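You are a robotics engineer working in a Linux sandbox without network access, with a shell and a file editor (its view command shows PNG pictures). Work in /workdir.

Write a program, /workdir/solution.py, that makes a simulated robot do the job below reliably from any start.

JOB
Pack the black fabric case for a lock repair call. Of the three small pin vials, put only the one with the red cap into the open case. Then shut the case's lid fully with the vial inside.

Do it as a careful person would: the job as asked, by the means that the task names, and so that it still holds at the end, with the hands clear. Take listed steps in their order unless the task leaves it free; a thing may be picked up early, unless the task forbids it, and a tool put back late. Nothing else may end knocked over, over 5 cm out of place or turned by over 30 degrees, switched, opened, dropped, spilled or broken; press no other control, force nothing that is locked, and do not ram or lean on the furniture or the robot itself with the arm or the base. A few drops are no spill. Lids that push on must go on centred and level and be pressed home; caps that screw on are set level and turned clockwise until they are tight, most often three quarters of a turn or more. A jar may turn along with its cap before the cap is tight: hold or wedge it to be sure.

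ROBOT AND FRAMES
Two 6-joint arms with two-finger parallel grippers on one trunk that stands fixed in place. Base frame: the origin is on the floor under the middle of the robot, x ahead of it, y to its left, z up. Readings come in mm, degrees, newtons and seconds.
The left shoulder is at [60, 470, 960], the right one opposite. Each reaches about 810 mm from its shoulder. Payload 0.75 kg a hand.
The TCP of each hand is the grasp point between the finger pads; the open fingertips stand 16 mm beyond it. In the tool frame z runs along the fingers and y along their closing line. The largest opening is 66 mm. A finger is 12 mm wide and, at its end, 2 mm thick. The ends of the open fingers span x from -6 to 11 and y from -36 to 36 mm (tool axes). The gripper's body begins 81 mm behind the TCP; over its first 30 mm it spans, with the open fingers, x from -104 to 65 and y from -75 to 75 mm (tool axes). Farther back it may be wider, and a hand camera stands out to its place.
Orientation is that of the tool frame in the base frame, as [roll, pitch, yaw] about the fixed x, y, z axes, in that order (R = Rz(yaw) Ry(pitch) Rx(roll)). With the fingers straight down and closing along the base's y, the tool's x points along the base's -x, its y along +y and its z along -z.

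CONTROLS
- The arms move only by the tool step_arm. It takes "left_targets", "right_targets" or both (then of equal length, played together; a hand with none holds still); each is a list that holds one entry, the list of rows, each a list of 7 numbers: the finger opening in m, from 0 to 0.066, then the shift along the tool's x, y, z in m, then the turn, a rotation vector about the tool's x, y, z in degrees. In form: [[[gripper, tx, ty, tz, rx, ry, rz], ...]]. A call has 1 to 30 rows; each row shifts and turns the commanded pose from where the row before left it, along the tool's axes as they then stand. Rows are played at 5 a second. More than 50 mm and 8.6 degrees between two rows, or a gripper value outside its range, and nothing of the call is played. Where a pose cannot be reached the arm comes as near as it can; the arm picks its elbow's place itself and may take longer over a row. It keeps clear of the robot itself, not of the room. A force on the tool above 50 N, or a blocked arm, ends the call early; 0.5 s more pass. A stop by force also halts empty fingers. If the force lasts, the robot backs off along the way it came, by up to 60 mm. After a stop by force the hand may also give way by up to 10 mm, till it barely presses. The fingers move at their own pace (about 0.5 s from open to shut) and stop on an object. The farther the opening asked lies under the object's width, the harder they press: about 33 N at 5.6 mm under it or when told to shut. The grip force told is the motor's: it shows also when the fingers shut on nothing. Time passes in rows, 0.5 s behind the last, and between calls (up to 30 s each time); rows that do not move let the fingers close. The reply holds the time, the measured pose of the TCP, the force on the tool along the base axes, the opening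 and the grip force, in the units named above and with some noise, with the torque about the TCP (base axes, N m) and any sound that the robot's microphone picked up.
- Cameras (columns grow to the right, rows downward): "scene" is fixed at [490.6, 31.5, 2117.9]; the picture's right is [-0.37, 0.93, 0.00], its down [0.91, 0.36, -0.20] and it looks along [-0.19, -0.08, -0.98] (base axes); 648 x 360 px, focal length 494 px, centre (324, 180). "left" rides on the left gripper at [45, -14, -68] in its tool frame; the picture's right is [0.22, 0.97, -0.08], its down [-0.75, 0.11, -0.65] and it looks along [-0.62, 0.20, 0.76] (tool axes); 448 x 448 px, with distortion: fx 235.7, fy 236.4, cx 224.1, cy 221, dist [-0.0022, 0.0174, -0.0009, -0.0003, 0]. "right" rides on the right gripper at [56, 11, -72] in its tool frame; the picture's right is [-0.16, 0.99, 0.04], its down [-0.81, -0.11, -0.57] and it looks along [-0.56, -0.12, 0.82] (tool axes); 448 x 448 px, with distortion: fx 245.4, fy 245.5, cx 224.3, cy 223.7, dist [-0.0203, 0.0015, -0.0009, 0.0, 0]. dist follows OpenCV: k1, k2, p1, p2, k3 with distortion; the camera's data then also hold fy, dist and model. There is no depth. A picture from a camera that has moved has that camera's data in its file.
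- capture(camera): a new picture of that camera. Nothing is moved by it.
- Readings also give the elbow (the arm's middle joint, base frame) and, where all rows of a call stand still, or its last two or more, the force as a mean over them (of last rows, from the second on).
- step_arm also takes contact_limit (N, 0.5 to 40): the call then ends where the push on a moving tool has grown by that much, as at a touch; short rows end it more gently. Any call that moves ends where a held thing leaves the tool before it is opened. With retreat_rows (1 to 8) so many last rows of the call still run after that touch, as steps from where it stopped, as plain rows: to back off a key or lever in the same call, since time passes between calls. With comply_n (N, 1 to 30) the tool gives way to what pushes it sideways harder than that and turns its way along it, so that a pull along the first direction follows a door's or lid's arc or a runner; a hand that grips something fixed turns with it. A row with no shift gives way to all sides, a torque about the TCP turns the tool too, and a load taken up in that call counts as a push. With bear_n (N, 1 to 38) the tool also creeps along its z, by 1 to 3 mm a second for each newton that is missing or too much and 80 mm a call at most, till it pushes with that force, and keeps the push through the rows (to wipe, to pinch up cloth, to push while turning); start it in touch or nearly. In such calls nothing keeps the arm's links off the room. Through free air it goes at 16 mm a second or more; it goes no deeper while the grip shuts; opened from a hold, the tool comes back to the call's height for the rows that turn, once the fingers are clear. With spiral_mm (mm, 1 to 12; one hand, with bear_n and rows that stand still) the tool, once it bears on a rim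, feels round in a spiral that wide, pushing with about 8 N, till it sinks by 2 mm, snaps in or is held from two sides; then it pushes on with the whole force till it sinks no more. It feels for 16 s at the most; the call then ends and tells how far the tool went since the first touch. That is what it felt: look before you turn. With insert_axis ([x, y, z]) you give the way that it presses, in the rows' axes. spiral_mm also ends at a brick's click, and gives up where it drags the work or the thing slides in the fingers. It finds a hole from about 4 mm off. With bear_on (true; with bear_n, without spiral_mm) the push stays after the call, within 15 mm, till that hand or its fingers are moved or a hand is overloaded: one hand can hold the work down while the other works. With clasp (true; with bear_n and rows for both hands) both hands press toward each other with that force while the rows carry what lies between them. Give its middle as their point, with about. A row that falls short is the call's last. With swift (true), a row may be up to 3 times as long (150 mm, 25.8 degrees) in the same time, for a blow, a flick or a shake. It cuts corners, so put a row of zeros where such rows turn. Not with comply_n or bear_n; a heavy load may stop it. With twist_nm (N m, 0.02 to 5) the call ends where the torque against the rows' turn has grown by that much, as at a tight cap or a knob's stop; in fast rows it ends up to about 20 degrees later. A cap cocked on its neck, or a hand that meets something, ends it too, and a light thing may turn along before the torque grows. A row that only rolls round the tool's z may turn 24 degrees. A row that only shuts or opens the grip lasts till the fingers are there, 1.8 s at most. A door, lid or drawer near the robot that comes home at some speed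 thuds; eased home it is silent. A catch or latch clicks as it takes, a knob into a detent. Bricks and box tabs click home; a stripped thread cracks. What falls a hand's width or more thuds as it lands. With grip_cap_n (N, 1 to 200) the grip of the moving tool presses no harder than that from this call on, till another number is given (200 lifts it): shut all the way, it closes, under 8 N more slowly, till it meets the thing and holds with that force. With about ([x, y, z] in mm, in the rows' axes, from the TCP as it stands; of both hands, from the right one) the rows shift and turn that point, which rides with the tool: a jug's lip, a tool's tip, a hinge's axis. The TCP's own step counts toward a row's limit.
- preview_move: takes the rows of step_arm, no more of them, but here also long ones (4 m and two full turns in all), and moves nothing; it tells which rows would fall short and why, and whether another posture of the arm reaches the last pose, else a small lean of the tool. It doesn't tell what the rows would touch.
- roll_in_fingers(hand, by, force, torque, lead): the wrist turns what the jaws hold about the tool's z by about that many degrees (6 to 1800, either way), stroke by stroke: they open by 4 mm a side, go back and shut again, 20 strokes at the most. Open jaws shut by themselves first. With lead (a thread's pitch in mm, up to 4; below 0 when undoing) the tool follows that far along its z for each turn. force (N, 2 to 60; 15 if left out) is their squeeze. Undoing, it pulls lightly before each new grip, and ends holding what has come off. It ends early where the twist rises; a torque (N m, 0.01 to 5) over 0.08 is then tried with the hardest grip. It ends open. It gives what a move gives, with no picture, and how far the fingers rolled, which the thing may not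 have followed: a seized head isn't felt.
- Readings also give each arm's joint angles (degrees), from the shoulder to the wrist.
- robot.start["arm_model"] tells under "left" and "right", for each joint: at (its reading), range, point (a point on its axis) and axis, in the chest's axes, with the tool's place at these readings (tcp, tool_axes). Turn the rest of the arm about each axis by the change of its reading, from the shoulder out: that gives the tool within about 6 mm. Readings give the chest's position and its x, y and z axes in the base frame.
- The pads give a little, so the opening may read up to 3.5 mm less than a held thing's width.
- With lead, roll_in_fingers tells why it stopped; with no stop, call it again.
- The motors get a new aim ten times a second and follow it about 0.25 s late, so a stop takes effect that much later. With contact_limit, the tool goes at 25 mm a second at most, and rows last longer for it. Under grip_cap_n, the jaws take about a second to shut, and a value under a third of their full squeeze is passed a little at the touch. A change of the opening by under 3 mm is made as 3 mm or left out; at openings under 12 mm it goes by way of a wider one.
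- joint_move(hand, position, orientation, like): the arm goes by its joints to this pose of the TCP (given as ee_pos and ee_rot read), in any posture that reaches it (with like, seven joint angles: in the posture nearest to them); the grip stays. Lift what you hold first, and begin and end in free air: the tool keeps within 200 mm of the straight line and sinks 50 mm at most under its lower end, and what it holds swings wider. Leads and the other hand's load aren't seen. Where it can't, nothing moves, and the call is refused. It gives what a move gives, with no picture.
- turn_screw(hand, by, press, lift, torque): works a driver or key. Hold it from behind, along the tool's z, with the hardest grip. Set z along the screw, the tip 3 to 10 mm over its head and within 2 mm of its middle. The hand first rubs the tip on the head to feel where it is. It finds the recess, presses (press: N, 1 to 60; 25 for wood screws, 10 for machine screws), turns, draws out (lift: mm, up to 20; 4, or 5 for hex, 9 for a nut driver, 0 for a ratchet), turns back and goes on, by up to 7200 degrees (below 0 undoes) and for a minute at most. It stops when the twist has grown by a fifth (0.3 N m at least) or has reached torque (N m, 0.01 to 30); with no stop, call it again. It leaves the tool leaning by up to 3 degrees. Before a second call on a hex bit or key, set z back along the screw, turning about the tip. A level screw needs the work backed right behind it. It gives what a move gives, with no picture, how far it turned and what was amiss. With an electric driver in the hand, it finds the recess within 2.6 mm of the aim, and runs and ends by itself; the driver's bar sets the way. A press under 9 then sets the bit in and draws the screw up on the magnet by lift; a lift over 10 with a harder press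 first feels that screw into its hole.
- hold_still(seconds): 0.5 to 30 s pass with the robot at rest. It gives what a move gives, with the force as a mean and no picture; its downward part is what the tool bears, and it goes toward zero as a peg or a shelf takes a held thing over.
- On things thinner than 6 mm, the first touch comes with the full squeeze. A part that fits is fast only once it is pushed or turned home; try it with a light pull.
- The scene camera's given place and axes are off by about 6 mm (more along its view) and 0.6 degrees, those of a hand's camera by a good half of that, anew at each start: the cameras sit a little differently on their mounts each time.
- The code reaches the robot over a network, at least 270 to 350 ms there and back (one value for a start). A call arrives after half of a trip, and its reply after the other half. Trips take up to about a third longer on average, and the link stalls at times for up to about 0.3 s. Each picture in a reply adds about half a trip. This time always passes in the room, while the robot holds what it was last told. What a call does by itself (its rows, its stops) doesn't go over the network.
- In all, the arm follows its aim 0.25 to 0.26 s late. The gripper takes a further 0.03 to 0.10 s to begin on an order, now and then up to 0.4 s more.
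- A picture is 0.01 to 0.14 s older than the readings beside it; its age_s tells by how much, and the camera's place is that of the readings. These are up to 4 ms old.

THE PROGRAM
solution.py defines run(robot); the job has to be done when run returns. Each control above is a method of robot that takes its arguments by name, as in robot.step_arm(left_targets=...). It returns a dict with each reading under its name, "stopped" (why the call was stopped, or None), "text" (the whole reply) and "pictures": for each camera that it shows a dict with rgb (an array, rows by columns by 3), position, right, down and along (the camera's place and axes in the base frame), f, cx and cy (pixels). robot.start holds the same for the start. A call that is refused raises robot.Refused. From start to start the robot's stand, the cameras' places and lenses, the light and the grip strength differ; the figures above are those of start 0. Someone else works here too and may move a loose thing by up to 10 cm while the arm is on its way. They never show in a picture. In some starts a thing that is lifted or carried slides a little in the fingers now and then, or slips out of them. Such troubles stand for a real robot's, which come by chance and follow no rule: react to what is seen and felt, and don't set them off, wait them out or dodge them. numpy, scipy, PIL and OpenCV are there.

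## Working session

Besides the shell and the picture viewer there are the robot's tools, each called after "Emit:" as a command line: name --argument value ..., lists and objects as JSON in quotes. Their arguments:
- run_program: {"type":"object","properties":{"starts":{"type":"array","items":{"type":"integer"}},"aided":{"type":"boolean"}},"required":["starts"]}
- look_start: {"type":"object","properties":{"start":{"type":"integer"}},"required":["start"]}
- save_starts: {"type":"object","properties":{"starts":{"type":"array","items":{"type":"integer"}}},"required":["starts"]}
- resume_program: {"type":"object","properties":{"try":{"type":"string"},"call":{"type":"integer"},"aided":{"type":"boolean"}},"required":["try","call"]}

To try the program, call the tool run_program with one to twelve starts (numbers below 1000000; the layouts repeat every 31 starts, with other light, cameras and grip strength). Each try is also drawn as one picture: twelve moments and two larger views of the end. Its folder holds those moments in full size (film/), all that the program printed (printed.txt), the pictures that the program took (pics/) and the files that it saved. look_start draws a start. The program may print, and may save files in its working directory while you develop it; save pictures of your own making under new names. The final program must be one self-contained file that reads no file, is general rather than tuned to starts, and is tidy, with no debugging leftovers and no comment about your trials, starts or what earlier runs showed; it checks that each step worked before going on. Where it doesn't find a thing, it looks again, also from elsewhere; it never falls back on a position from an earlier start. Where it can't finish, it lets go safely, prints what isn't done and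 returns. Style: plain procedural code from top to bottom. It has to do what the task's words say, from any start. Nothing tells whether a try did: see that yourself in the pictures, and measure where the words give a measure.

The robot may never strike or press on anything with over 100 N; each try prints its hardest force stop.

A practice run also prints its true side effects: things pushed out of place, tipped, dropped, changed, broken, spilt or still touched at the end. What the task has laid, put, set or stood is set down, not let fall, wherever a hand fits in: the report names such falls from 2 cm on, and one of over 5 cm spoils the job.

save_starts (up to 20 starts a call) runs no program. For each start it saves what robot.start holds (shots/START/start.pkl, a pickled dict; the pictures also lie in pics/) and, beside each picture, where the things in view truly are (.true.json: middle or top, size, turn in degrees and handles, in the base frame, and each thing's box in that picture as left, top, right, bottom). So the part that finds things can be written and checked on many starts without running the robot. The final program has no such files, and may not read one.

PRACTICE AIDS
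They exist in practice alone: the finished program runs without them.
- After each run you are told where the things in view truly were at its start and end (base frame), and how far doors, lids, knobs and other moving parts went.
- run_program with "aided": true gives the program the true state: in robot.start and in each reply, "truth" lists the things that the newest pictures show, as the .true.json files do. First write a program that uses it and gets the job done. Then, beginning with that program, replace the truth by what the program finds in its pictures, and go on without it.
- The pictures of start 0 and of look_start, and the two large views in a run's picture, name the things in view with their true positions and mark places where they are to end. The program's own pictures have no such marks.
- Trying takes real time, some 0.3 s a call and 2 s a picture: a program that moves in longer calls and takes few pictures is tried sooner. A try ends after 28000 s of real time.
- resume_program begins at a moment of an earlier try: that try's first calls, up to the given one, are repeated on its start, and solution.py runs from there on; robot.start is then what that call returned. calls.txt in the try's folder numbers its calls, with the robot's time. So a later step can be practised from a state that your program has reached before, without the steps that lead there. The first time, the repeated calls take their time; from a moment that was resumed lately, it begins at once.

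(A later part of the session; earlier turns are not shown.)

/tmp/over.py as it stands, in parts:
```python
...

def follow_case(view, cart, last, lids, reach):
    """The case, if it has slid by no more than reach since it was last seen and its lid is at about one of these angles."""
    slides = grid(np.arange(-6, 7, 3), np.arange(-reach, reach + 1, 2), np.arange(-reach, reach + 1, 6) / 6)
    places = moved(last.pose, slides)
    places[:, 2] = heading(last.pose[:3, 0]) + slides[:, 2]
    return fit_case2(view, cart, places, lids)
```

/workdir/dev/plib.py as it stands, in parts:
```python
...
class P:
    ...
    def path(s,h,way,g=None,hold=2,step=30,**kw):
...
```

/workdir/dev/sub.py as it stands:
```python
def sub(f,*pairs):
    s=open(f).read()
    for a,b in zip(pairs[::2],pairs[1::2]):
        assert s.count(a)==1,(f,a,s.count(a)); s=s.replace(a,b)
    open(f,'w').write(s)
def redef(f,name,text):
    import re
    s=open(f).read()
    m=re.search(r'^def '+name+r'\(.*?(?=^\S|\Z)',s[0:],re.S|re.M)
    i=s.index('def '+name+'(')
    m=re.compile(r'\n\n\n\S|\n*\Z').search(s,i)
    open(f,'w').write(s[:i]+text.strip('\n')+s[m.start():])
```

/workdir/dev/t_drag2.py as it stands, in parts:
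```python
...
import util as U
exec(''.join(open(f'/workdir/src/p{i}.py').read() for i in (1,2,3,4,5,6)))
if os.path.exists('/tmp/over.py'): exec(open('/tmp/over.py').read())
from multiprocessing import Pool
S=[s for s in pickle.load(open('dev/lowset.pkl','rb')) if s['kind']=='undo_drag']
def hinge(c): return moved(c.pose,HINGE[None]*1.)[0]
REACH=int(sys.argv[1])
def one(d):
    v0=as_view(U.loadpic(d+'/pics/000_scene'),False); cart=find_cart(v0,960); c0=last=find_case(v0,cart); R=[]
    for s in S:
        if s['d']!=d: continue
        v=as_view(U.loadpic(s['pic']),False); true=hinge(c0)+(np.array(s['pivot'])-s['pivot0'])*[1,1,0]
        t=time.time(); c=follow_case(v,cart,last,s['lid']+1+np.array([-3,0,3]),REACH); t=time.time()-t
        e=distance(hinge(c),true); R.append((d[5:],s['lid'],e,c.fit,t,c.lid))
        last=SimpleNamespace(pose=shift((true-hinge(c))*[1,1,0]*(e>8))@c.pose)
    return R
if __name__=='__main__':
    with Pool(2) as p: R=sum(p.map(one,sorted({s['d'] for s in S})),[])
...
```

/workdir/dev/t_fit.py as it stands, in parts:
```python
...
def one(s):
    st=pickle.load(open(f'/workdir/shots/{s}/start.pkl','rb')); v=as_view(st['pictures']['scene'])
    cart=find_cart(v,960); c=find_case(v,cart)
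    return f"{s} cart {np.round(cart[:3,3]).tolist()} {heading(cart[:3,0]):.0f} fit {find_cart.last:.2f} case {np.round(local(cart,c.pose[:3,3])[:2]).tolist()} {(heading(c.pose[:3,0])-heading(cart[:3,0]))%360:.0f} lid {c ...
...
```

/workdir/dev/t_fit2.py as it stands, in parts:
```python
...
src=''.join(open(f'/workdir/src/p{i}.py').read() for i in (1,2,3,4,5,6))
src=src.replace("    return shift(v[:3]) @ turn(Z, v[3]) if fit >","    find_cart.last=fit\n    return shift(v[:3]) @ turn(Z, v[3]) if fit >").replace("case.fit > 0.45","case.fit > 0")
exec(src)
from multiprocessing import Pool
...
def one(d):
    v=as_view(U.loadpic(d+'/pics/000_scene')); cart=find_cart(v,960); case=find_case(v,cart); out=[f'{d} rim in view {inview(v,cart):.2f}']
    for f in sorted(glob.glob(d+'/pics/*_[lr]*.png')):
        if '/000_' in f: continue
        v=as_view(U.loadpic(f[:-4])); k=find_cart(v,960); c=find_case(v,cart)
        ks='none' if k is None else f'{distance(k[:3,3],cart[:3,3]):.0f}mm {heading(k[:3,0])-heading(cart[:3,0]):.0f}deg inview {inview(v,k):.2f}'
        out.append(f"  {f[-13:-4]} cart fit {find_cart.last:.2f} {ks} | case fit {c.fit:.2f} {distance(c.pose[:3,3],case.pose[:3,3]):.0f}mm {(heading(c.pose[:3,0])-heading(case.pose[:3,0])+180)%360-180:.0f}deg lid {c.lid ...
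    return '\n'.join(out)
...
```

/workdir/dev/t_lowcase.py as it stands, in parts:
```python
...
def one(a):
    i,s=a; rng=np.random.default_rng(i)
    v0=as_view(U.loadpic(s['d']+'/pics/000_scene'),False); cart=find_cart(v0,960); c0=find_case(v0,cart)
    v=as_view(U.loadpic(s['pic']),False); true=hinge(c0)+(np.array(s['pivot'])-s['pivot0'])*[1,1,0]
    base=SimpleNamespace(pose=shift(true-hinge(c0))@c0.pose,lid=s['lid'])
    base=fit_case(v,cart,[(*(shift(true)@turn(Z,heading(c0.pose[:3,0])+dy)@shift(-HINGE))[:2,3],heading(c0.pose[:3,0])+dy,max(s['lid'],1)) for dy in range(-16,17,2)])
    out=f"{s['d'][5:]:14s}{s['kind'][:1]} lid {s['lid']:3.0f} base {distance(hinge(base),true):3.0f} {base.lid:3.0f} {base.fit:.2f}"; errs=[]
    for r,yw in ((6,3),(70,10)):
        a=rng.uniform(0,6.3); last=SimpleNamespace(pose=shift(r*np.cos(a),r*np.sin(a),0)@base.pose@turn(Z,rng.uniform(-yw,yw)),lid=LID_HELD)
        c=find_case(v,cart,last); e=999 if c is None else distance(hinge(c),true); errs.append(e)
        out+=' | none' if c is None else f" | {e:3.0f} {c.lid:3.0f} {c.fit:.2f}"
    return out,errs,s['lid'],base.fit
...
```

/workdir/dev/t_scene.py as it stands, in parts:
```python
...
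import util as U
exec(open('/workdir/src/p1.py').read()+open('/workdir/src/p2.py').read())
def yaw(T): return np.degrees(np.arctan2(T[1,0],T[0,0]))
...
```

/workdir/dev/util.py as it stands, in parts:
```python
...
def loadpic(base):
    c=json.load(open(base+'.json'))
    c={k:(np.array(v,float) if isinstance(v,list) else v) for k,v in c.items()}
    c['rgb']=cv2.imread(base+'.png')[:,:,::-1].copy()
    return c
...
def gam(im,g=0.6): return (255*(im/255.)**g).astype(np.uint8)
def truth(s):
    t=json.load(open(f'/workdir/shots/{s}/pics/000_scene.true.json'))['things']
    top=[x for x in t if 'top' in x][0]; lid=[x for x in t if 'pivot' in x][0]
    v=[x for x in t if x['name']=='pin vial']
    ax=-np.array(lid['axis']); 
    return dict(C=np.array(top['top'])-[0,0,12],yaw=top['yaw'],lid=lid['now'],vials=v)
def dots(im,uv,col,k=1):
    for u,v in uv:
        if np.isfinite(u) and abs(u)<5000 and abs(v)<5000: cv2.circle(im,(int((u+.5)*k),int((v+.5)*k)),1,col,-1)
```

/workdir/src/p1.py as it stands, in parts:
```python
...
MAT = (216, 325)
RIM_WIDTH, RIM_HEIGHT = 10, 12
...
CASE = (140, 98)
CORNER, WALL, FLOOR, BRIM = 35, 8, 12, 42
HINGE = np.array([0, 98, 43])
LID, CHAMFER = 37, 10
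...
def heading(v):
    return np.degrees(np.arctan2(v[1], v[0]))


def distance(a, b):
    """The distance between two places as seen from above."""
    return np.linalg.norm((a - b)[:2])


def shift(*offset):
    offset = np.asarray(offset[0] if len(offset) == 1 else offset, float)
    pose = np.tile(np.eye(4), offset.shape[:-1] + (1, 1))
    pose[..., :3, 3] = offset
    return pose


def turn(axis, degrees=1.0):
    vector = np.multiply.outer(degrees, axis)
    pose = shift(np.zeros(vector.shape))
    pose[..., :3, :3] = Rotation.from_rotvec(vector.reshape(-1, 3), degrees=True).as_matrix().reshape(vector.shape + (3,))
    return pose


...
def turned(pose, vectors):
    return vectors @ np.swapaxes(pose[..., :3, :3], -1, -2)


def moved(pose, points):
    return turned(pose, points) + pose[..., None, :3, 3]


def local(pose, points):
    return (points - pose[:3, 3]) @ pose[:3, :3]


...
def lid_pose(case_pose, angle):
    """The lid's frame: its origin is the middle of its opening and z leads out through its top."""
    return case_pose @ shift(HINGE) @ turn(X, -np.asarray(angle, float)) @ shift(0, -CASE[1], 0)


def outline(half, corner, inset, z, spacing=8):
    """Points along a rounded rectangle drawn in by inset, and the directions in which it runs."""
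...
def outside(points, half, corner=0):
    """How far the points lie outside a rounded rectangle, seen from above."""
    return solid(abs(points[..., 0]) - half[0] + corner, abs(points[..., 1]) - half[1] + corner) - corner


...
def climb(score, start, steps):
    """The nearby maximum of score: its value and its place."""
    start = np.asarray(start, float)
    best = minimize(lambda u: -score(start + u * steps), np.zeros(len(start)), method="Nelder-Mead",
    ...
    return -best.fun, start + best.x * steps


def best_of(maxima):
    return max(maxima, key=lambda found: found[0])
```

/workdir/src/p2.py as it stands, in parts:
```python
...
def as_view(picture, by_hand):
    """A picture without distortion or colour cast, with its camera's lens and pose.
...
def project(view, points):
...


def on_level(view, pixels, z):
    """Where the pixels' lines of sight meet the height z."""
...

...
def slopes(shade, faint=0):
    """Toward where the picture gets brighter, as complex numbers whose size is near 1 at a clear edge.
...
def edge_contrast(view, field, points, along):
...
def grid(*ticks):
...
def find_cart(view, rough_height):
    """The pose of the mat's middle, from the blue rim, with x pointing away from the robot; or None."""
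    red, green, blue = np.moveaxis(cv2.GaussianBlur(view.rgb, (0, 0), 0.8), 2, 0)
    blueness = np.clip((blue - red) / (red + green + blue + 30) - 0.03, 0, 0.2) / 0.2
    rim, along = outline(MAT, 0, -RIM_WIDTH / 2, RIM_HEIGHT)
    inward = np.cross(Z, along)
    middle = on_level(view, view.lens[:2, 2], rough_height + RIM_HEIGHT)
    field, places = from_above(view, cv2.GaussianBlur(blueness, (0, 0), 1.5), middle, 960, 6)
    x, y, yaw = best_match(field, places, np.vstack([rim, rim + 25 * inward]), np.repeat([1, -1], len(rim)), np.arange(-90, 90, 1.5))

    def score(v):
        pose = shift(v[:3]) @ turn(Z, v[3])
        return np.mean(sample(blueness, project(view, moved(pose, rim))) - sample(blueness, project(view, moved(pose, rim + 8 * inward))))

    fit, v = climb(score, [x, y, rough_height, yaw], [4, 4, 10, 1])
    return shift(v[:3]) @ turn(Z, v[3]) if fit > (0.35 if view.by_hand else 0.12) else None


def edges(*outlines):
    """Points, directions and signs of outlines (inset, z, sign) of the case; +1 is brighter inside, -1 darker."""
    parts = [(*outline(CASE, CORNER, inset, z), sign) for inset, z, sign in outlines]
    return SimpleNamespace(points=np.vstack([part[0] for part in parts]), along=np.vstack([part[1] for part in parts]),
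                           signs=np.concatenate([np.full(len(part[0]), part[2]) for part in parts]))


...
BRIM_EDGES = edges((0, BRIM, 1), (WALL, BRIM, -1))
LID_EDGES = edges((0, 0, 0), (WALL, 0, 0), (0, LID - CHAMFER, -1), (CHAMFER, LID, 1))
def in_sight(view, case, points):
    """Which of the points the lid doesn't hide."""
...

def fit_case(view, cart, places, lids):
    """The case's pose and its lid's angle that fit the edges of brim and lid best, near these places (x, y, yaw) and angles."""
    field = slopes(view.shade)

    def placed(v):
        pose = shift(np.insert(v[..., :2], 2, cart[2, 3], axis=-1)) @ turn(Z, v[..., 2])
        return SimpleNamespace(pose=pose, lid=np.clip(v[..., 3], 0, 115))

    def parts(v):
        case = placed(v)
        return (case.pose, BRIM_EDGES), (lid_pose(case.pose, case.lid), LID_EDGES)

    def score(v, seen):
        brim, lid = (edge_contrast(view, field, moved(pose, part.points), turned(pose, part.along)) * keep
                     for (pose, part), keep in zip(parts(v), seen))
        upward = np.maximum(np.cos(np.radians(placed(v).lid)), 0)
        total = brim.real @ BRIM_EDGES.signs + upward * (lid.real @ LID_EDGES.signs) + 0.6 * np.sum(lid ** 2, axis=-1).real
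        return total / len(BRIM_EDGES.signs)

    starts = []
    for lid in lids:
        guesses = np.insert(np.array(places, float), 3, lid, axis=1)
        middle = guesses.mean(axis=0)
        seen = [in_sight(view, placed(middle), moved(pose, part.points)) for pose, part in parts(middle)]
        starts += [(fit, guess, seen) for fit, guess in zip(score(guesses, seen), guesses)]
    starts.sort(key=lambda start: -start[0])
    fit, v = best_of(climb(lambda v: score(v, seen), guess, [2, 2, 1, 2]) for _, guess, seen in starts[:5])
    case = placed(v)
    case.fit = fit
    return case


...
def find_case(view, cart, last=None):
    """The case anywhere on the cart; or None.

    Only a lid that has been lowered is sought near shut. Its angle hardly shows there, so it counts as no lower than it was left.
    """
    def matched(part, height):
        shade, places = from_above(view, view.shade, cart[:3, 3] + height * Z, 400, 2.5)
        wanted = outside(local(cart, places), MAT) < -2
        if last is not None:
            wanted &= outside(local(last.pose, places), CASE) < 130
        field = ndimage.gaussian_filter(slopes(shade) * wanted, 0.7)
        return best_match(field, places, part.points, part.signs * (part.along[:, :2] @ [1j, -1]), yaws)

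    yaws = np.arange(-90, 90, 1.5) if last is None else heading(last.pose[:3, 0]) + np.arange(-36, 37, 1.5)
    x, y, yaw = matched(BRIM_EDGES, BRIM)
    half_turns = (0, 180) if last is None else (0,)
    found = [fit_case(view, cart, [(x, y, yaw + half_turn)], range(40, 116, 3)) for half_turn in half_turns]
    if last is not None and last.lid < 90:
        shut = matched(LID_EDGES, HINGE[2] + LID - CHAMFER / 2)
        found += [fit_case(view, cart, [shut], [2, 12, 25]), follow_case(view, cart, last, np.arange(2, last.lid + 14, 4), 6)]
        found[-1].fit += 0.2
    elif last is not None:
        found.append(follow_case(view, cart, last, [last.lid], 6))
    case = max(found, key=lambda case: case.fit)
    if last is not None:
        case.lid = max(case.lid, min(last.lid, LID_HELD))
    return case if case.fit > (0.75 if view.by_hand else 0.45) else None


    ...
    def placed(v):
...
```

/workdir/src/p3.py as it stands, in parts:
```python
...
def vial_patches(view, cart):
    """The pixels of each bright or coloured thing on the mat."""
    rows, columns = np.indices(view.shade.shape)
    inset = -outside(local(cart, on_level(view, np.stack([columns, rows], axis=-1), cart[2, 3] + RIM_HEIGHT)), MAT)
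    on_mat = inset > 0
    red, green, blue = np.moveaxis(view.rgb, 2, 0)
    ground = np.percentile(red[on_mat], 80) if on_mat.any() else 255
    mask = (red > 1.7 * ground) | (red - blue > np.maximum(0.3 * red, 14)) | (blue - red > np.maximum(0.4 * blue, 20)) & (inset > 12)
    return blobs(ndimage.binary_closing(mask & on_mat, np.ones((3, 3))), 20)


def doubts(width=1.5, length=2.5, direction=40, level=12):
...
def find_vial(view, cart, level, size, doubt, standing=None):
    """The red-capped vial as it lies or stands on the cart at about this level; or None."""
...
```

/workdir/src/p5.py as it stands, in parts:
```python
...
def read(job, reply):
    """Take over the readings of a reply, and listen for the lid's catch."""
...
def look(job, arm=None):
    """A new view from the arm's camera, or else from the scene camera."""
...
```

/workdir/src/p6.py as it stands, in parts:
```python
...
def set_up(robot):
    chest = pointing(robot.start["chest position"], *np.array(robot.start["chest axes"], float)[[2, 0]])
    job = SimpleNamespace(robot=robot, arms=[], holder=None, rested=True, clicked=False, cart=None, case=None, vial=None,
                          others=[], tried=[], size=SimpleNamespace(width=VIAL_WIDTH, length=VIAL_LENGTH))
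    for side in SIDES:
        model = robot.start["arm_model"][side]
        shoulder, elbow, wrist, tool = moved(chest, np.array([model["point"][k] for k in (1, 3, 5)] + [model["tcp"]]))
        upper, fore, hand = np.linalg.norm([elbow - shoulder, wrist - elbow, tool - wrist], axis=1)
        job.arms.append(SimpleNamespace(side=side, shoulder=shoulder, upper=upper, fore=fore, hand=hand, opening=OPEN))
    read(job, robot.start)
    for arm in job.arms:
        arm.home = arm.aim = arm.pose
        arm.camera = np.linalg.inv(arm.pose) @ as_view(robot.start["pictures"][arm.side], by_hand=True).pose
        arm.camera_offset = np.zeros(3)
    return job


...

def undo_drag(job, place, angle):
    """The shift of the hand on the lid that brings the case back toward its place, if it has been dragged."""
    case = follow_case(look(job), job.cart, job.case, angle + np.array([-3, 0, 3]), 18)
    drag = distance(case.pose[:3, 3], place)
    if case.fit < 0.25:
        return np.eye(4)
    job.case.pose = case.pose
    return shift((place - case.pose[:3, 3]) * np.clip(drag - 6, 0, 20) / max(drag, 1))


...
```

```bash
cd /workdir && export OMP_NUM_THREADS=1; rm /tmp/over.py; python3 - <<'EOF'
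import sys; sys.path.insert(0,'dev')
from sub import *
redef('src/p2.py','follow_case','''
def follow_tray(view, case):
    """The pose of the case that may have slid a little, from the part of its brim that is away from the lid's edges; or None."""
    keep = in_sight(view, case, moved(case.pose, BRIM_EDGES.points)) & (BRIM_EDGES.points[:, 1] < CASE[1] - CORNER)
    points, along, signs = BRIM_EDGES.points[keep], BRIM_EDGES.along[keep], BRIM_EDGES.signs[keep]
    field = slopes(view.shade)

    def slid(v):
        return case.pose @ shift(v * [1, 1, 0]) @ turn(Z, v[..., 2])

    def score(v):
        return edge_contrast(view, field, moved(slid(v), points), turned(slid(v), along)).real @ signs / max(len(signs), 60)

    guesses = grid(np.arange(-9, 10, 3), np.arange(-30, 31, 2), np.arange(-5, 6))
    fit, v = best_of(climb(score, guess, [2, 2, 1]) for guess in guesses[np.argsort(-score(guesses))[:3]])
    return slid(v) if fit > 0.18 else None
''')
s=open('src/p2.py').read(); i=s.index('    if last is not None and last.lid < 90:'); j=s.index('    case = max(found')
open('src/p2.py','w').write(s[:i]+'''    if last is not None:
        slides = np.arange(-6, 7, 3)
        nearby = grid(slides, slides, [-2, 0, 2]) + [*last.pose[:2, 3], heading(last.pose[:3, 0])]
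        found.append(fit_case(view, cart, nearby, np.arange(2, last.lid + 14, 4) if last.lid < 90 else [last.lid]))
    if last is not None and last.lid < 90:
        found[-1].fit += 0.2
        found.append(fit_case(view, cart, [matched(LID_EDGES, HINGE[2] + LID - CHAMFER / 2)], [2, 12, 25]))
'''+s[j:])
redef('src/p6.py','undo_drag','''
def undo_drag(job, place, angle):
    """The shift of the hand on the lid that brings the case back toward its place, if it has been dragged."""
    pose = follow_tray(look(job), SimpleNamespace(pose=shift(place - job.case.pose[:3, 3]) @ job.case.pose, lid=angle))
    if pose is None:
        return np.eye(4)
    job.case.pose, drag = pose, distance(pose[:3, 3], place)
    return shift((place - pose[:3, 3]) * np.clip(drag - 6, 0, 20) / max(drag, 1))
''')
sub('dev/t_drag2.py',"c=follow_case(v,cart,last,s['lid']+1+np.array([-3,0,3]),REACH)","c=SimpleNamespace(pose=follow_tray(v,SimpleNamespace(pose=shift((c0.pose-last.pose)[:3,3])@last.pose,lid=s['lid']+2)),fit=follow_tray.last,lid=0)",
"for i in (1,2,3,4,5,6)))","for i in (1,2,3,4,5,6)).replace('return slid(v) if fit > 0.18 else None','follow_tray.last=fit; return slid(v)'))")
sub('dev/t_lowcase.py',",max(s['lid'],1)) for dy in range(-16,17,2)])",") for dy in range(-16,17,2)],[max(s['lid'],1)])")
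EOF
python3 dev/t_drag2.py 30; python3 dev/t_lowcase.py; sed -i "s/\['scene'\])/['scene'],False)/" dev/t_fit.py; python3 dev/t_fit.py | awk '{print $1,$10,$11,$12,$14,$16}' | paste - - - -
```

```text
018_start17 lid 46 err 12 fit 0.32 t 0.0 lid 0
020_start17 lid 46 err 21 fit 0.33 t 0.0 lid 0
020_start30 lid 78 err 10 fit 0.44 t 0.1 lid 0
020_start30 lid 62 err 9 fit 0.43 t 0.1 lid 0
027_start20 lid 68 err 13 fit 0.25 t 0.1 lid 0
027_start20 lid 53 err 62 fit 0.24 t 0.1 lid 0
132 err [ 2.2  3.9 18.3] fit [0.24 0.39 0.58] t 0.06409051382180417
018_start21   u lid  47 base   2  43 0.41 |   1  45 0.62 | 126  94 0.48
018_start22   u lid  44 base   1  46 0.37 |   3  45 0.64 | none
020_start17   u lid  46 base   5  43 0.51 |  18  45 0.78 |  20  45 0.64
020_start18   u lid  44 base   3  40 0.36 |  14  45 0.57 | 182  45 0.51
020_start22   u lid  44 base   1  42 0.41 |   3  45 0.63 |  71  48 0.48
020_start25   u lid  44 base   4  37 0.76 |  21  45 1.01 |  18  96 0.70
020_start27   u lid  46 base   1  45 0.41 |   4  45 0.65 | none
022_start22   u lid  44 base   1  45 0.35 |   4  45 0.62 | none
022_start28   u lid  44 base   3  41 0.55 |   4  45 0.75 | none
026_start101  l lid  42 base   3  45 0.35 |   2  45 0.70 | none
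026_start20   l lid  36 base   1  30 0.54 |   2  45 0.88 | none
027_start101  l lid  50 base   1  50 0.46 |   1  46 0.67 | none
027_start12   u lid  52 base   1  51 0.42 | 130  45 0.75 |  12  45 0.54
027_start2    l lid  40 base   0  36 0.48 |   4  45 0.66 | none
25 bad [0 0] median [1.3 1.7] fit [0.6  0.75 0.86]
36 bad [ 2 12] median [ 3.7 15.1] fit [0.32 0.36 0.45]
0 [-69.0, -99.0] 360 111 1.04	1 [-70.0, -100.0] 0 111 0.91	2 [-68.0, -97.0] 360 102 1.34	3 [-70.0, -101.0] 0 110 1.12
4 [-69.0, -97.0] 360 104 1.30	5 [-69.0, -101.0] 360 106 1.27	6 [-68.0, -97.0] 360 110 1.14	7 [-65.0, -98.0] 360 106 1.19
8 [-67.0, -97.0] 0 109 1.20	9 [-68.0, -100.0] 360 110 1.08	10 [-69.0, -101.0] 360 105 0.99	11 [-69.0, -100.0] 0 110 0.99
12 [-68.0, -98.0] 0 111 1.26	13 [-69.0, -99.0] 0 110 1.04	14 [-70.0, -99.0] 0 103 1.30	15 [-67.0, -96.0] 360 110 0.97
16 [-65.0, -101.0] 0 110 1.06	17 [-69.0, -101.0] 360 110 0.99	18 [-69.0, -99.0] 360 109 0.95	19 [-69.0, -100.0] 0 106 1.05
20 [-69.0, -97.0] 0 111 1.09	21 [-70.0, -98.0] 0 110 1.09	22 [-67.0, -100.0] 360 109 1.17	23 [-70.0, -99.0] 0 111 1.07
24 [-70.0, -100.0] 0 110 1.16	25 [-69.0, -101.0] 360 110 1.22	26 [-69.0, -100.0] 360 110 1.20	27 [-69.0, -98.0] 360 105 1.20
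28 [-65.0, -102.0] 0 110 0.95	29 [-66.0, -101.0] 0 111 0.96	30 [-70.0, -100.0] 0 110 0.99	31 [-68.0, -98.0] 360 110 1.25
32 [-70.0, -100.0] 0 110 1.32	33 [-65.0, -97.0] 360 102 1.41	34 [-70.0, -101.0] 0 109 0.94	35 [-66.0, -101.0] 0 104 0.83
36 [-65.0, -98.0] 360 106 1.14	37 [-67.0, -97.0] 360 110 1.08	38 [-68.0, -98.0] 360 105 1.12	39 [-66.0, -102.0] 0 110 1.06
```

```bash
cd /workdir && export OMP_NUM_THREADS=1; sed -i 's/if fit > 0.18 else None/if fit > 0.35 else None/' src/p2.py; cat > dev/t_fp.py <<'EOF'
import sys; sys.path.insert(0,'/workdir/dev')
from t_lowcase import *
T=[]
for name,lid,off in (('027_start12',52,0),('020_start18',44,70),('018_start21',47,70),('026_start20',36,0),('020_start25',44,0)):
    i,s=[(i,s) for i,s in enumerate(S) if s['d'].endswith(name) and round(s['lid'])==lid][0]
    v0=as_view(U.loadpic(s['d']+'/pics/000_scene'),False); cart=find_cart(v0,960); c0=find_case(v0,cart)
    v=as_view(U.loadpic(s['pic']),False); c0.lid=45; c0.pose=c0.pose@shift(0,-off,0)
    c=find_case(v,cart,c0) or c0; print(name,c.fit)
    im=cv2.resize(U.gam(np.clip(v.rgb*2.2,0,255),.8),None,fx=1.6,fy=1.6,interpolation=cv2.INTER_CUBIC)
    U.dots(im,project(v,moved(c.pose,outline(CASE,CORNER,0,70,16)[0])),(255,0,0),1.6)
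    u,w=project(v,c.pose[:3,3]+50*Z).astype(int); im=np.pad(im,((200,200),(200,200),(0,0)))
    T.append(im[int(w*1.6)+20:int(w*1.6)+380,int(u*1.6)+20:int(u*1.6)+380])
cv2.imwrite('/tmp/a.png',np.hstack(T)[:,:,::-1])
EOF
python3 dev/t_fp.py
```

```text
027_start12 0.5934002532697171
020_start18 0.4581183554224474
018_start21 0.5050060220130047
026_start20 0.6131145342858089
020_start25 0.8985449856955321
```

View /tmp/a.png

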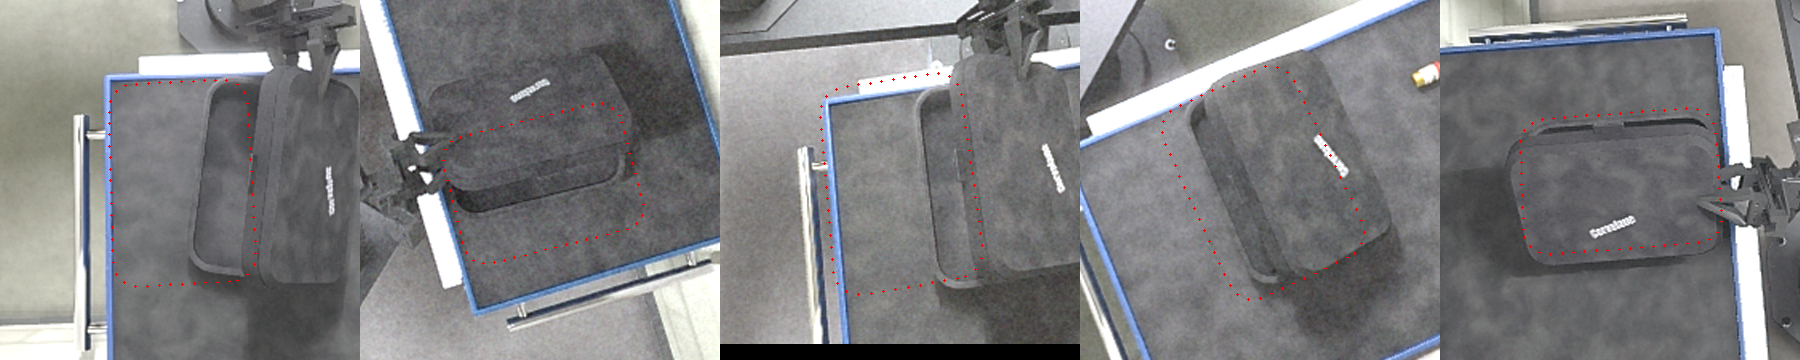

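```bash
cd /workdir && export OMP_NUM_THREADS=1; cp src/p2.py /tmp/p2.bak; cp src/p3.py /tmp/p3.bak; python3 - <<'EOF'
import sys; sys.path.insert(0,'dev')
from sub import *
sub('src/p2.py','''def edges(*outlines):''','''def mat_inset(view, cart):
    """For each pixel, how far inside the cart's rim it lies."""
    rows, columns = np.indices(view.shade.shape)
    return -outside(local(cart, on_level(view, np.stack([columns, rows], axis=-1), cart[2, 3] + RIM_HEIGHT)), MAT)


def edges(*outlines):''','''and angles."""
    field = slopes(view.shade)
''','''and angles."""
    field = slopes(view.shade) * (mat_inset(view, cart) > 8)
''')
sub('src/p3.py','''    rows, columns = np.indices(view.shade.shape)
    inset = -outside(local(cart, on_level(view, np.stack([columns, rows], axis=-1), cart[2, 3] + RIM_HEIGHT)), MAT)
''','''    inset = mat_inset(view, cart)
''')
EOF
python3 dev/t_lowcase.py; python3 dev/t_fit.py | awk '{print $1,$10,$11,$12,$14,$16}' | paste - - - -; sed -i "s/as_view(U.loadpic(d+'\/pics\/000_scene'))/as_view(U.loadpic(d+'\/pics\/000_scene'),False)/; s/as_view(U.loadpic(f\[:-4\]))/as_view(U.loadpic(f[:-4]),False)/; s/\"case.fit > 0.45\",\"case.fit > 0\"/\"else 0.45)\",\"else 0)\"/" dev/t_fit2.py; python3 dev/t_fit2.py | grep -o "case fit.*" | sort -r | head -16 | paste - - 
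```

```text
018_start21   u lid  47 base   3  40 0.38 |   2  45 0.66 | none
018_start22   u lid  44 base   1  46 0.37 |   3  45 0.64 | none
020_start17   u lid  46 base   5  43 0.53 |  17  45 0.76 |  20  45 0.64
020_start18   u lid  44 base   2  40 0.35 |  14  45 0.57 | none
020_start22   u lid  44 base   1  42 0.41 |   4  45 0.63 | none
020_start25   u lid  44 base   4  37 0.76 |  21  45 0.92 |  17  99 0.69
020_start27   u lid  46 base   1  45 0.40 |   0  45 0.64 | none
022_start12   u lid  45 base   2  44 0.30 |  13  45 0.60 | none
022_start22   u lid  44 base   2  42 0.37 |   4  45 0.62 | none
022_start28   u lid  44 base   3  41 0.55 |   4  45 0.75 | none
022_start28   l lid  -0 base   5  16 0.83 |   1  45 0.99 |  70  45 0.78
022_start34   l lid  -0 base   4  14 0.78 |   1  45 0.99 |  56  45 0.75
026_start101  l lid  42 base   3  45 0.29 |   8  45 0.60 | none
026_start13   l lid  38 base   1  42 0.17 |  10  45 0.73 |  53  45 0.53
026_start20   l lid  44 base   1  43 0.31 |  14  45 0.59 | none
026_start20   l lid  36 base   1  30 0.43 |  10  45 0.65 | none
027_start101  l lid  50 base   2  50 0.38 |   1  46 0.59 | none
027_start12   l lid  41 base   0  40 0.35 |   1  45 0.64 |  66  45 0.52
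027_start13   l lid  39 base   9  36 0.17 |  14  45 0.76 |  73  45 0.67
027_start2    l lid  40 base   1  39 0.36 |   3  45 0.60 | none
25 bad [0 2] median [1.4 2.7] fit [0.59 0.68 0.79]
36 bad [ 1 17] median [ 5.1 18.4] fit [0.17 0.25 0.4 ]
0 [-68.0, -99.0] 360 111 0.86	1 [-69.0, -100.0] 0 111 0.82	2 [-68.0, -97.0] 360 102 1.16	3 [-70.0, -101.0] 0 110 0.93
4 [-69.0, -97.0] 360 104 1.09	5 [-69.0, -101.0] 360 106 1.07	6 [-70.0, -97.0] 0 110 0.97	7 [-65.0, -98.0] 360 106 1.19
8 [-67.0, -97.0] 0 109 1.20	9 [-67.0, -100.0] 360 110 1.07	10 [-68.0, -101.0] 0 105 0.83	11 [-69.0, -100.0] 0 110 0.84
12 [-68.0, -98.0] 0 111 1.08	13 [-69.0, -98.0] 180 83 0.91	14 [-70.0, -99.0] 0 103 1.09	15 [-67.0, -96.0] 360 110 0.97
16 [-65.0, -101.0] 0 110 1.06	17 [-68.0, -101.0] 360 111 0.88	18 [-68.0, -100.0] 360 109 0.93	19 [-69.0, -100.0] 0 106 0.86
20 [-69.0, -97.0] 0 111 0.91	21 [-70.0, -98.0] 0 110 0.91	22 [-67.0, -100.0] 360 109 1.17	23 [-69.0, -99.0] 0 111 0.87
24 [-70.0, -100.0] 0 110 0.97	25 [-68.0, -101.0] 0 110 1.14	26 [-69.0, -100.0] 0 110 1.01	27 [-68.0, -98.0] 360 105 1.07
28 [-65.0, -102.0] 0 110 0.95	29 [-66.0, -101.0] 0 111 0.96	30 [-70.0, -99.0] 180 78 0.82	31 [-68.0, -98.0] 360 110 1.16
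32 [-69.0, -100.0] 0 110 1.12	33 [-65.0, -97.0] 360 102 1.41	34 [-69.0, -101.0] 0 109 0.83	35 [-66.0, -101.0] 0 104 0.83
36 [-65.0, -98.0] 360 106 1.14	37 [-67.0, -97.0] 360 110 1.08	38 [-68.0, -98.0] 360 105 1.06	39 [-66.0, -102.0] 0 110 1.06
case fit 0.86 16mm 2deg lid 109	case fit 0.74 22mm -0deg lid 56
case fit 0.74 20mm -0deg lid 104	case fit 0.70 20mm 1deg lid 109
case fit 0.68 25mm -180deg lid 111	case fit 0.65 8mm -1deg lid 103
case fit 0.65 26mm 0deg lid 114	case fit 0.65 16mm -177deg lid 110
case fit 0.62 24mm -180deg lid 103	case fit 0.62 129mm -180deg lid 106
case fit 0.60 11mm 1deg lid 72	case fit 0.58 8mm -0deg lid 63
case fit 0.54 331mm 0deg lid 77	case fit 0.53 24mm 92deg lid 83
case fit 0.52 50mm 88deg lid 85	case fit 0.50 55mm -92deg lid 63
```

```bash
cd /workdir && cp /tmp/p2.bak src/p2.py; cp /tmp/p3.bak src/p3.py
```

```text
(no output)
```

Emit:
save_starts --starts '[40,41,42,43,44,45,46,47,48,49,50,51,52,53,54,55,56,57,58,59]'

```text
shots/40: start.pkl, pics/000_scene.true.json, pics/000_right.true.json, pics/000_left.true.json
shots/41: start.pkl, pics/000_scene.true.json, pics/000_right.true.json, pics/000_left.true.json
shots/42: start.pkl, pics/000_scene.true.json, pics/000_right.true.json, pics/000_left.true.json
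shots/43: start.pkl, pics/000_scene.true.json, pics/000_right.true.json, pics/000_left.true.json
shots/44: start.pkl, pics/000_scene.true.json, pics/000_right.true.json, pics/000_left.true.json
shots/45: start.pkl, pics/000_scene.true.json, pics/000_right.true.json, pics/000_left.true.json
shots/46: start.pkl, pics/000_scene.true.json, pics/000_right.true.json, pics/000_left.true.json
shots/47: start.pkl, pics/000_scene.true.json, pics/000_right.true.json, pics/000_left.true.json
shots/48: start.pkl, pics/000_scene.true.json, pics/000_right.true.json, pics/000_left.true.json
shots/49: start.pkl, pics/000_scene.true.json, pics/000_right.true.json, pics/000_left.true.json
shots/50: start.pkl, pics/000_scene.true.json, pics/000_right.true.json, pics/000_left.true.json
shots/51: start.pkl, pics/000_scene.true.json, pics/000_right.true.json, pics/000_left.true.json
shots/52: start.pkl, pics/000_scene.true.json, pics/000_right.true.json, pics/000_left.true.json
shots/53: start.pkl, pics/000_scene.true.json, pics/000_right.true.json, pics/000_left.true.json
shots/54: start.pkl, pics/000_scene.true.json, pics/000_right.true.json, pics/000_left.true.json
shots/55: start.pkl, pics/000_scene.true.json, pics/000_right.true.json, pics/000_left.true.json
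shots/56: start.pkl, pics/000_scene.true.json, pics/000_right.true.json, pics/000_left.true.json
shots/57: start.pkl, pics/000_scene.true.json, pics/000_right.true.json, pics/000_left.true.json
shots/58: start.pkl, pics/000_scene.true.json, pics/000_right.true.json, pics/000_left.true.json
shots/59: start.pkl, pics/000_scene.true.json, pics/000_right.true.json, pics/000_left.true.json
```

Emit:
save_starts --starts '[60,61,62,63,64,65,66,67,68,69,70,71,72,73,74,75,76,77,78,79]'

```text
shots/60: start.pkl, pics/000_scene.true.json, pics/000_right.true.json, pics/000_left.true.json
shots/61: start.pkl, pics/000_scene.true.json, pics/000_right.true.json, pics/000_left.true.json
shots/62: start.pkl, pics/000_scene.true.json, pics/000_right.true.json, pics/000_left.true.json
shots/63: start.pkl, pics/000_scene.true.json, pics/000_right.true.json, pics/000_left.true.json
shots/64: start.pkl, pics/000_scene.true.json, pics/000_right.true.json, pics/000_left.true.json
shots/65: start.pkl, pics/000_scene.true.json, pics/000_right.true.json, pics/000_left.true.json
shots/66: start.pkl, pics/000_scene.true.json, pics/000_right.true.json, pics/000_left.true.json
shots/67: start.pkl, pics/000_scene.true.json, pics/000_right.true.json, pics/000_left.true.json
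shots/68: start.pkl, pics/000_scene.true.json, pics/000_right.true.json, pics/000_left.true.json
shots/69: start.pkl, pics/000_scene.true.json, pics/000_right.true.json, pics/000_left.true.json
shots/70: start.pkl, pics/000_scene.true.json, pics/000_right.true.json, pics/000_left.true.json
shots/71: start.pkl, pics/000_scene.true.json, pics/000_right.true.json, pics/000_left.true.json
shots/72: start.pkl, pics/000_scene.true.json, pics/000_right.true.json, pics/000_left.true.json
shots/73: start.pkl, pics/000_scene.true.json, pics/000_right.true.json, pics/000_left.true.json
shots/74: start.pkl, pics/000_scene.true.json, pics/000_right.true.json, pics/000_left.true.json
shots/75: start.pkl, pics/000_scene.true.json, pics/000_right.true.json, pics/000_left.true.json
shots/76: start.pkl, pics/000_scene.true.json, pics/000_right.true.json, pics/000_left.true.json
shots/77: start.pkl, pics/000_scene.true.json, pics/000_right.true.json, pics/000_left.true.json
shots/78: start.pkl, pics/000_scene.true.json, pics/000_right.true.json, pics/000_left.true.json
shots/79: start.pkl, pics/000_scene.true.json, pics/000_right.true.json, pics/000_left.true.json
```

Emit:
save_starts --starts '[80,81,82,83,84,85,86,87,88,89,90,91,92,93,94,95,96,97,98,99]'

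```text
shots/80: start.pkl, pics/000_scene.true.json, pics/000_right.true.json, pics/000_left.true.json
shots/81: start.pkl, pics/000_scene.true.json, pics/000_right.true.json, pics/000_left.true.json
shots/82: start.pkl, pics/000_scene.true.json, pics/000_right.true.json, pics/000_left.true.json
shots/83: start.pkl, pics/000_scene.true.json, pics/000_right.true.json, pics/000_left.true.json
shots/84: start.pkl, pics/000_scene.true.json, pics/000_right.true.json, pics/000_left.true.json
shots/85: start.pkl, pics/000_scene.true.json, pics/000_right.true.json, pics/000_left.true.json
shots/86: start.pkl, pics/000_scene.true.json, pics/000_right.true.json, pics/000_left.true.json
shots/87: start.pkl, pics/000_scene.true.json, pics/000_right.true.json, pics/000_left.true.json
shots/88: start.pkl, pics/000_scene.true.json, pics/000_right.true.json, pics/000_left.true.json
shots/89: start.pkl, pics/000_scene.true.json, pics/000_right.true.json, pics/000_left.true.json
shots/90: start.pkl, pics/000_scene.true.json, pics/000_right.true.json, pics/000_left.true.json
shots/91: start.pkl, pics/000_scene.true.json, pics/000_right.true.json, pics/000_left.true.json
shots/92: start.pkl, pics/000_scene.true.json, pics/000_right.true.json, pics/000_left.true.json
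shots/93: start.pkl, pics/000_scene.true.json, pics/000_right.true.json, pics/000_left.true.json
shots/94: start.pkl, pics/000_scene.true.json, pics/000_right.true.json, pics/000_left.true.json
shots/95: start.pkl, pics/000_scene.true.json, pics/000_right.true.json, pics/000_left.true.json
shots/96: start.pkl, pics/000_scene.true.json, pics/000_right.true.json, pics/000_left.true.json
shots/97: start.pkl, pics/000_scene.true.json, pics/000_right.true.json, pics/000_left.true.json
shots/98: start.pkl, pics/000_scene.true.json, pics/000_right.true.json, pics/000_left.true.json
shots/99: start.pkl, pics/000_scene.true.json, pics/000_right.true.json, pics/000_left.true.json
```

```bash
cd /workdir && export OMP_NUM_THREADS=1; cat > dev/t_flip.py <<'EOF'
import sys,time,pickle,json,os; sys.path.insert(0,'/workdir/dev')
import util as U
src=''.join(open(f'/workdir/src/p{i}.py').read() for i in (1,2,3,4,5,6))
src=src.replace("    case = max(found, key","    find_case.found=found\n    case = max(found, key").replace("    return shift(v[:3]) @ turn(Z, v[3]) if fit >","    find_cart.last=fit\n    return shift(v[:3]) @ turn(Z, v[3]) if fit >")
exec(src)
from multiprocessing import Pool
def one(s):
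    st=pickle.load(open(f'/workdir/shots/{s}/start.pkl','rb')); v=as_view(st['pictures']['scene'],False); t=U.truth(s)
    cart=find_cart(v,960); c=find_case(v,cart)
    a,b=sorted(find_case.found,key=lambda c:-np.cos(np.radians(heading(c.pose[:3,0])-t['yaw'])))
    vial=find_vial(v,cart,cart[2,3],SimpleNamespace(width=23,length=41),doubts())
    ve=999 if vial is None else min(distance(np.array(x['centre']),vial.pose[:3,3]) for x in t['vials'])
    return s,a.fit,b.fit,a.lid-t['lid'],b.lid,distance(a.pose[:3,3],t['C']),a.pose[2,3]-t['C'][2],find_cart.last,ve
if __name__=='__main__':
    with Pool(2) as p: R=np.array(p.map(one,range(100)))
    np.set_printoptions(suppress=True,linewidth=200)
    m=R[:,1]-R[:,2]; print('start fit flipped liderr fliplid xyerr zerr cartfit vialerr'); print(R[np.argsort(m)[:6]].round(2)); print('margin',np.percentile(m,[0,5,25,50]).round(2)); print(R.min(axis=0).round(2),R.max(axis=0).round(2),sep='\n')
EOF
python3 dev/t_flip.py; python3 - <<'EOF'
import sys; sys.path.insert(0,'dev')
from sub import *
sub('src/p2.py','''def fit_case(''','''def case_parts(case):
    return (case.pose, BRIM_EDGES), (lid_pose(case.pose, case.lid), LID_EDGES)


def edge_weights(view, case):
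    """How much each point of the brim's and the lid's edges counts: not if hidden, and less where edges fall together."""
    points = np.vstack([moved(pose, part.points) for pose, part in case_parts(case)])
    seen, pixels = in_sight(view, case, points), project(view, points)
    apart = np.linalg.norm(pixels[:, None] - pixels, axis=-1) * local(view.pose, points)[:, 2] / view.lens[0, 0]
    crowding = np.exp(-(apart / 5) ** 2) @ seen
    return np.split(1.3 * seen / np.maximum(crowding, 1.3), [len(BRIM_EDGES.points)])


def fit_case(''','''    def parts(v):
        case = placed(v)
        return (case.pose, BRIM_EDGES), (lid_pose(case.pose, case.lid), LID_EDGES)

''','','zip(parts(v), seen))','zip(case_parts(placed(v)), seen))','''        middle = guesses.mean(axis=0)
        seen = [in_sight(view, placed(middle), moved(pose, part.points)) for pose, part in parts(middle)]
''','''        seen = edge_weights(view, placed(guesses.mean(axis=0)))
''')
EOF
python3 dev/t_flip.py
```

```text
start fit flipped liderr fliplid xyerr zerr cartfit vialerr
[[ 61.     0.91   0.87  -0.13 108.8   15.71   5.31   0.68  17.96]
 [ 47.     0.97   0.93   0.64 105.96   9.98  10.42   0.72   8.58]
 [ 17.     0.99   0.92   0.5  111.07   7.14   0.85   0.66   5.55]
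 [ 53.     1.     0.92  -0.26 110.67   8.13 -18.4    0.58  10.47]
 [ 58.     1.04   0.97   0.1  115.    12.76   0.28   0.51  12.33]
 [ 41.     0.97   0.89   0.33 111.05   8.23  -0.71   0.69  10.48]]
margin [0.04 0.08 0.15 0.21]
[  0.     0.83   0.69  -0.98  73.61   0.44 -18.72   0.33   1.57]
[ 99.     1.41   1.14   1.11 115.    23.03  17.97   0.93  25.47]
start fit flipped liderr fliplid xyerr zerr cartfit vialerr
[[ 47.     0.65   0.86   0.34 105.86  10.2   10.42   0.72   8.58]
 [ 41.     0.63   0.83   0.14 111.01   8.61  -0.71   0.69  10.48]
 [  0.     0.73   0.9    0.39 109.96   6.39   1.43   0.58   5.06]
 [ 58.     0.72   0.9   -0.22 115.    13.02   0.28   0.51  12.33]
 [ 17.     0.7    0.87  -0.09 111.01   7.38   0.85   0.66   5.55]
 [ 24.     0.81   0.98   0.19 111.03   4.37 -13.48   0.65   5.77]]
margin [-0.22 -0.17 -0.1  -0.02]
[  0.     0.56   0.68  -0.89 103.37   0.13 -18.72   0.33   1.57]
[ 99.     1.08   1.01   9.4  115.    23.84  17.97   0.93  25.47]
```

```bash
cd /workdir && cp /tmp/p2.bak src/p2.py; cat > dev/t_flip2.py <<'EOF'
import sys; sys.path.insert(0,'/workdir/dev')
from t_flip import *
T=[]
for s in map(int,sys.argv[1:]):
    st=pickle.load(open(f'/workdir/shots/{s}/start.pkl','rb')); v=as_view(st['pictures']['scene'],False)
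    cart=find_cart(v,960); c=find_case(v,cart); field=slopes(v.shade)
    for case in find_case.found:
        b,l=(edge_contrast(v,field,moved(p,e.points),turned(p,e.along))*in_sight(v,case,moved(p,e.points)) for p,e in ((case.pose,BRIM_EDGES),(lid_pose(case.pose,case.lid),LID_EDGES)))
        print(s,case is c,round(b.real@BRIM_EDGES.signs/len(b),2),round(.6*np.sum(l**2).real/len(b),2),(b!=0).mean().round(2),(l!=0).mean().round(2))
    im=cv2.resize(U.gam(np.clip(v.rgb*2.2,0,255),.8),None,fx=1.6,fy=1.6,interpolation=cv2.INTER_CUBIC)
    u,w=project(v,c.pose[:3,3]+50*Z).astype(int); im=np.pad(im,((200,200),(200,200),(0,0)))
    T.append(im[int(w*1.6)+40:int(w*1.6)+360,int(u*1.6)+20:int(u*1.6)+380])
cv2.imwrite('/tmp/a.png',np.hstack(T)[:,:,::-1])
EOF
python3 dev/t_flip2.py 61 47 17 53 58
```

```text
61 True 0.61 0.3 1.0 0.59
61 False 0.61 0.26 1.0 0.59
47 True 0.58 0.39 1.0 0.6
47 False 0.58 0.35 1.0 0.6
17 True 0.59 0.4 1.0 0.59
17 False 0.61 0.32 1.0 0.6
53 True 0.67 0.33 1.0 0.59
53 False 0.67 0.25 1.0 0.59
58 True 0.62 0.42 1.0 0.6
58 False 0.62 0.35 1.0 0.59
```

View /tmp/a.png

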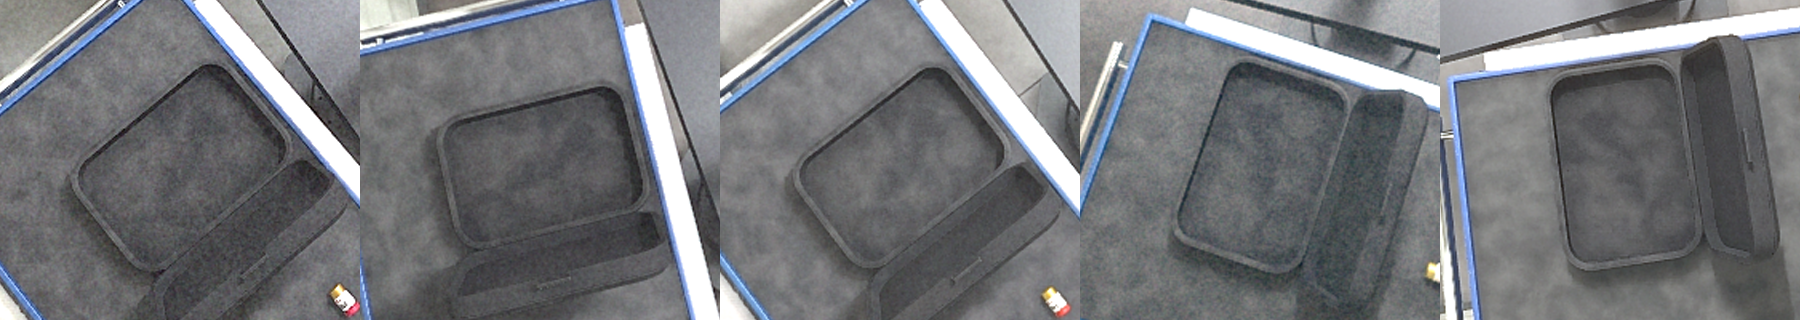

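```bash
cd /workdir && export OMP_NUM_THREADS=1; python3 - <<'EOF'
import sys; sys.path.insert(0,'dev')
from sub import *
sub('src/p2.py','''def edges(*outlines):''','''def mat_inset(view, cart):
    """For each pixel, how far inside the cart's rim it lies."""
    rows, columns = np.indices(view.shade.shape)
    return -outside(local(cart, on_level(view, np.stack([columns, rows], axis=-1), cart[2, 3] + RIM_HEIGHT)), MAT)


def edges(*outlines):''','''and angles."""
    field = slopes(view.shade)
''','''and angles."""
    field = slopes(view.shade) * (mat_inset(view, cart) > 8)
''')
sub('src/p3.py','''    rows, columns = np.indices(view.shade.shape)
    inset = -outside(local(cart, on_level(view, np.stack([columns, rows], axis=-1), cart[2, 3] + RIM_HEIGHT)), MAT)
''','''    inset = mat_inset(view, cart)
''')
sub('src/p2.py','''def fit_case(''','''def case_parts(case):
    return (case.pose, BRIM_EDGES), (lid_pose(case.pose, case.lid), LID_EDGES)


def edge_weights(view, case):
    """How much each point of the brim's and the lid's edges counts: not if hidden, and less where edges fall together."""
    points = np.vstack([moved(pose, part.points) for pose, part in case_parts(case)])
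    seen, pixels = in_sight(view, case, points), project(view, points)
    apart = np.linalg.norm(pixels[:, None] - pixels, axis=-1) * local(view.pose, points)[:, 2] / view.lens[0, 0]
    crowding = np.exp(-(apart / 5) ** 2) @ seen
    return np.split(1.3 * seen / np.maximum(crowding, 1.3), [len(BRIM_EDGES.points)])


def fit_case(''','''    def parts(v):
        case = placed(v)
        return (case.pose, BRIM_EDGES), (lid_pose(case.pose, case.lid), LID_EDGES)

''','','zip(parts(v), seen))','zip(case_parts(placed(v)), seen))','''        middle = guesses.mean(axis=0)
        seen = [in_sight(view, placed(middle), moved(pose, part.points)) for pose, part in parts(middle)]
''','''        seen = edge_weights(view, placed(guesses.mean(axis=0)))
''')
EOF
python3 dev/t_flip.py; python3 dev/t_lowcase.py | awk '$9>15 || /bad/ || ($13>20 && $13!="none")'
```

```text
start fit flipped liderr fliplid xyerr zerr cartfit vialerr
[[41.    0.57  0.62  0.15 77.41  8.18 -0.71  0.69 10.48]
 [47.    0.58  0.62  0.39 99.34  9.59 10.42  0.72  8.58]
 [42.    0.6   0.62 -0.02 80.02 19.46 17.81  0.75 22.36]
 [19.    0.62  0.64 -0.01 99.77  5.67  1.82  0.54  8.3 ]
 [30.    0.61  0.62 -0.15 85.79  1.58  0.75  0.53  1.57]
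 [61.    0.57  0.59 -0.37 90.45 16.8   5.31  0.68 17.96]]
margin [-0.05 -0.02  0.02  0.07]
[  0.     0.56   0.56  -0.89  77.41   0.61 -18.72   0.33   1.57]
[ 99.     1.03   0.83   2.22 115.    23.21  17.97   0.93  25.47]
018_start17   l lid  -0 base   6   0 0.57 |  21  45 0.81 |  21  45 0.81
018_start21   u lid  47 base   2  40 0.33 |   2  45 0.56 | none
018_start22   u lid  44 base   1  46 0.32 |   3  45 0.61 | none
020_start17   l lid  -0 base   5   0 0.57 |  21  45 0.83 |  21  45 0.83
020_start18   u lid  44 base   2  40 0.30 |   3  45 0.52 | none
020_start2    u lid  50 base   1  49 0.40 |   1  46 0.61 | none
020_start22   u lid  44 base   1  42 0.36 |   3  45 0.60 | none
020_start25   u lid  44 base   3  37 0.69 |  21  45 0.80 |  41  45 0.57
020_start27   u lid  46 base   0  54 0.36 |   0  45 0.61 | none
022_start12   u lid  45 base   2  41 0.29 |  14  45 0.54 | none
022_start2    u lid  48 base   0  48 0.38 |   2  61 0.55 | none
022_start22   u lid  44 base   2  45 0.30 |   2  45 0.59 | none
022_start25   u lid  45 base   2  39 0.68 |   1  45 0.78 | none
022_start28   u lid  44 base   2  41 0.42 |   2  45 0.72 | none
022_start28   l lid  -0 base   1   0 0.61 |   4  45 0.86 | none
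022_start34   l lid  -0 base   1   0 0.68 |   2  45 0.96 |  53  45 0.70
026_start101  l lid  42 base   3  45 0.25 |   1  45 0.56 | none
026_start12   l lid  40 base   2  35 0.39 |   4  45 0.61 |  33  45 0.53
026_start2    l lid  37 base   1  32 0.44 |   1  45 0.64 | none
026_start20   l lid  44 base   1  43 0.26 |   3  45 0.54 | none
026_start20   l lid  36 base   2  30 0.38 |   2  45 0.60 | none
027_start101  l lid  50 base   2  50 0.33 |   1  46 0.55 | none
027_start12   u lid  52 base   1  56 0.33 |   8  45 0.56 |  72  45 0.45
027_start12   l lid  41 base   2  37 0.39 |   2  45 0.60 | none
027_start13   l lid  39 base   9  36 0.15 |  14  45 0.73 |  73  45 0.65
027_start2    l lid  40 base   1  35 0.38 |   4  45 0.59 | none
25 bad [2 4] median [2.9 3. ] fit [0.57 0.59 0.68]
36 bad [ 1 22] median [  2.9 536.2] fit [0.12 0.16 0.33]
```

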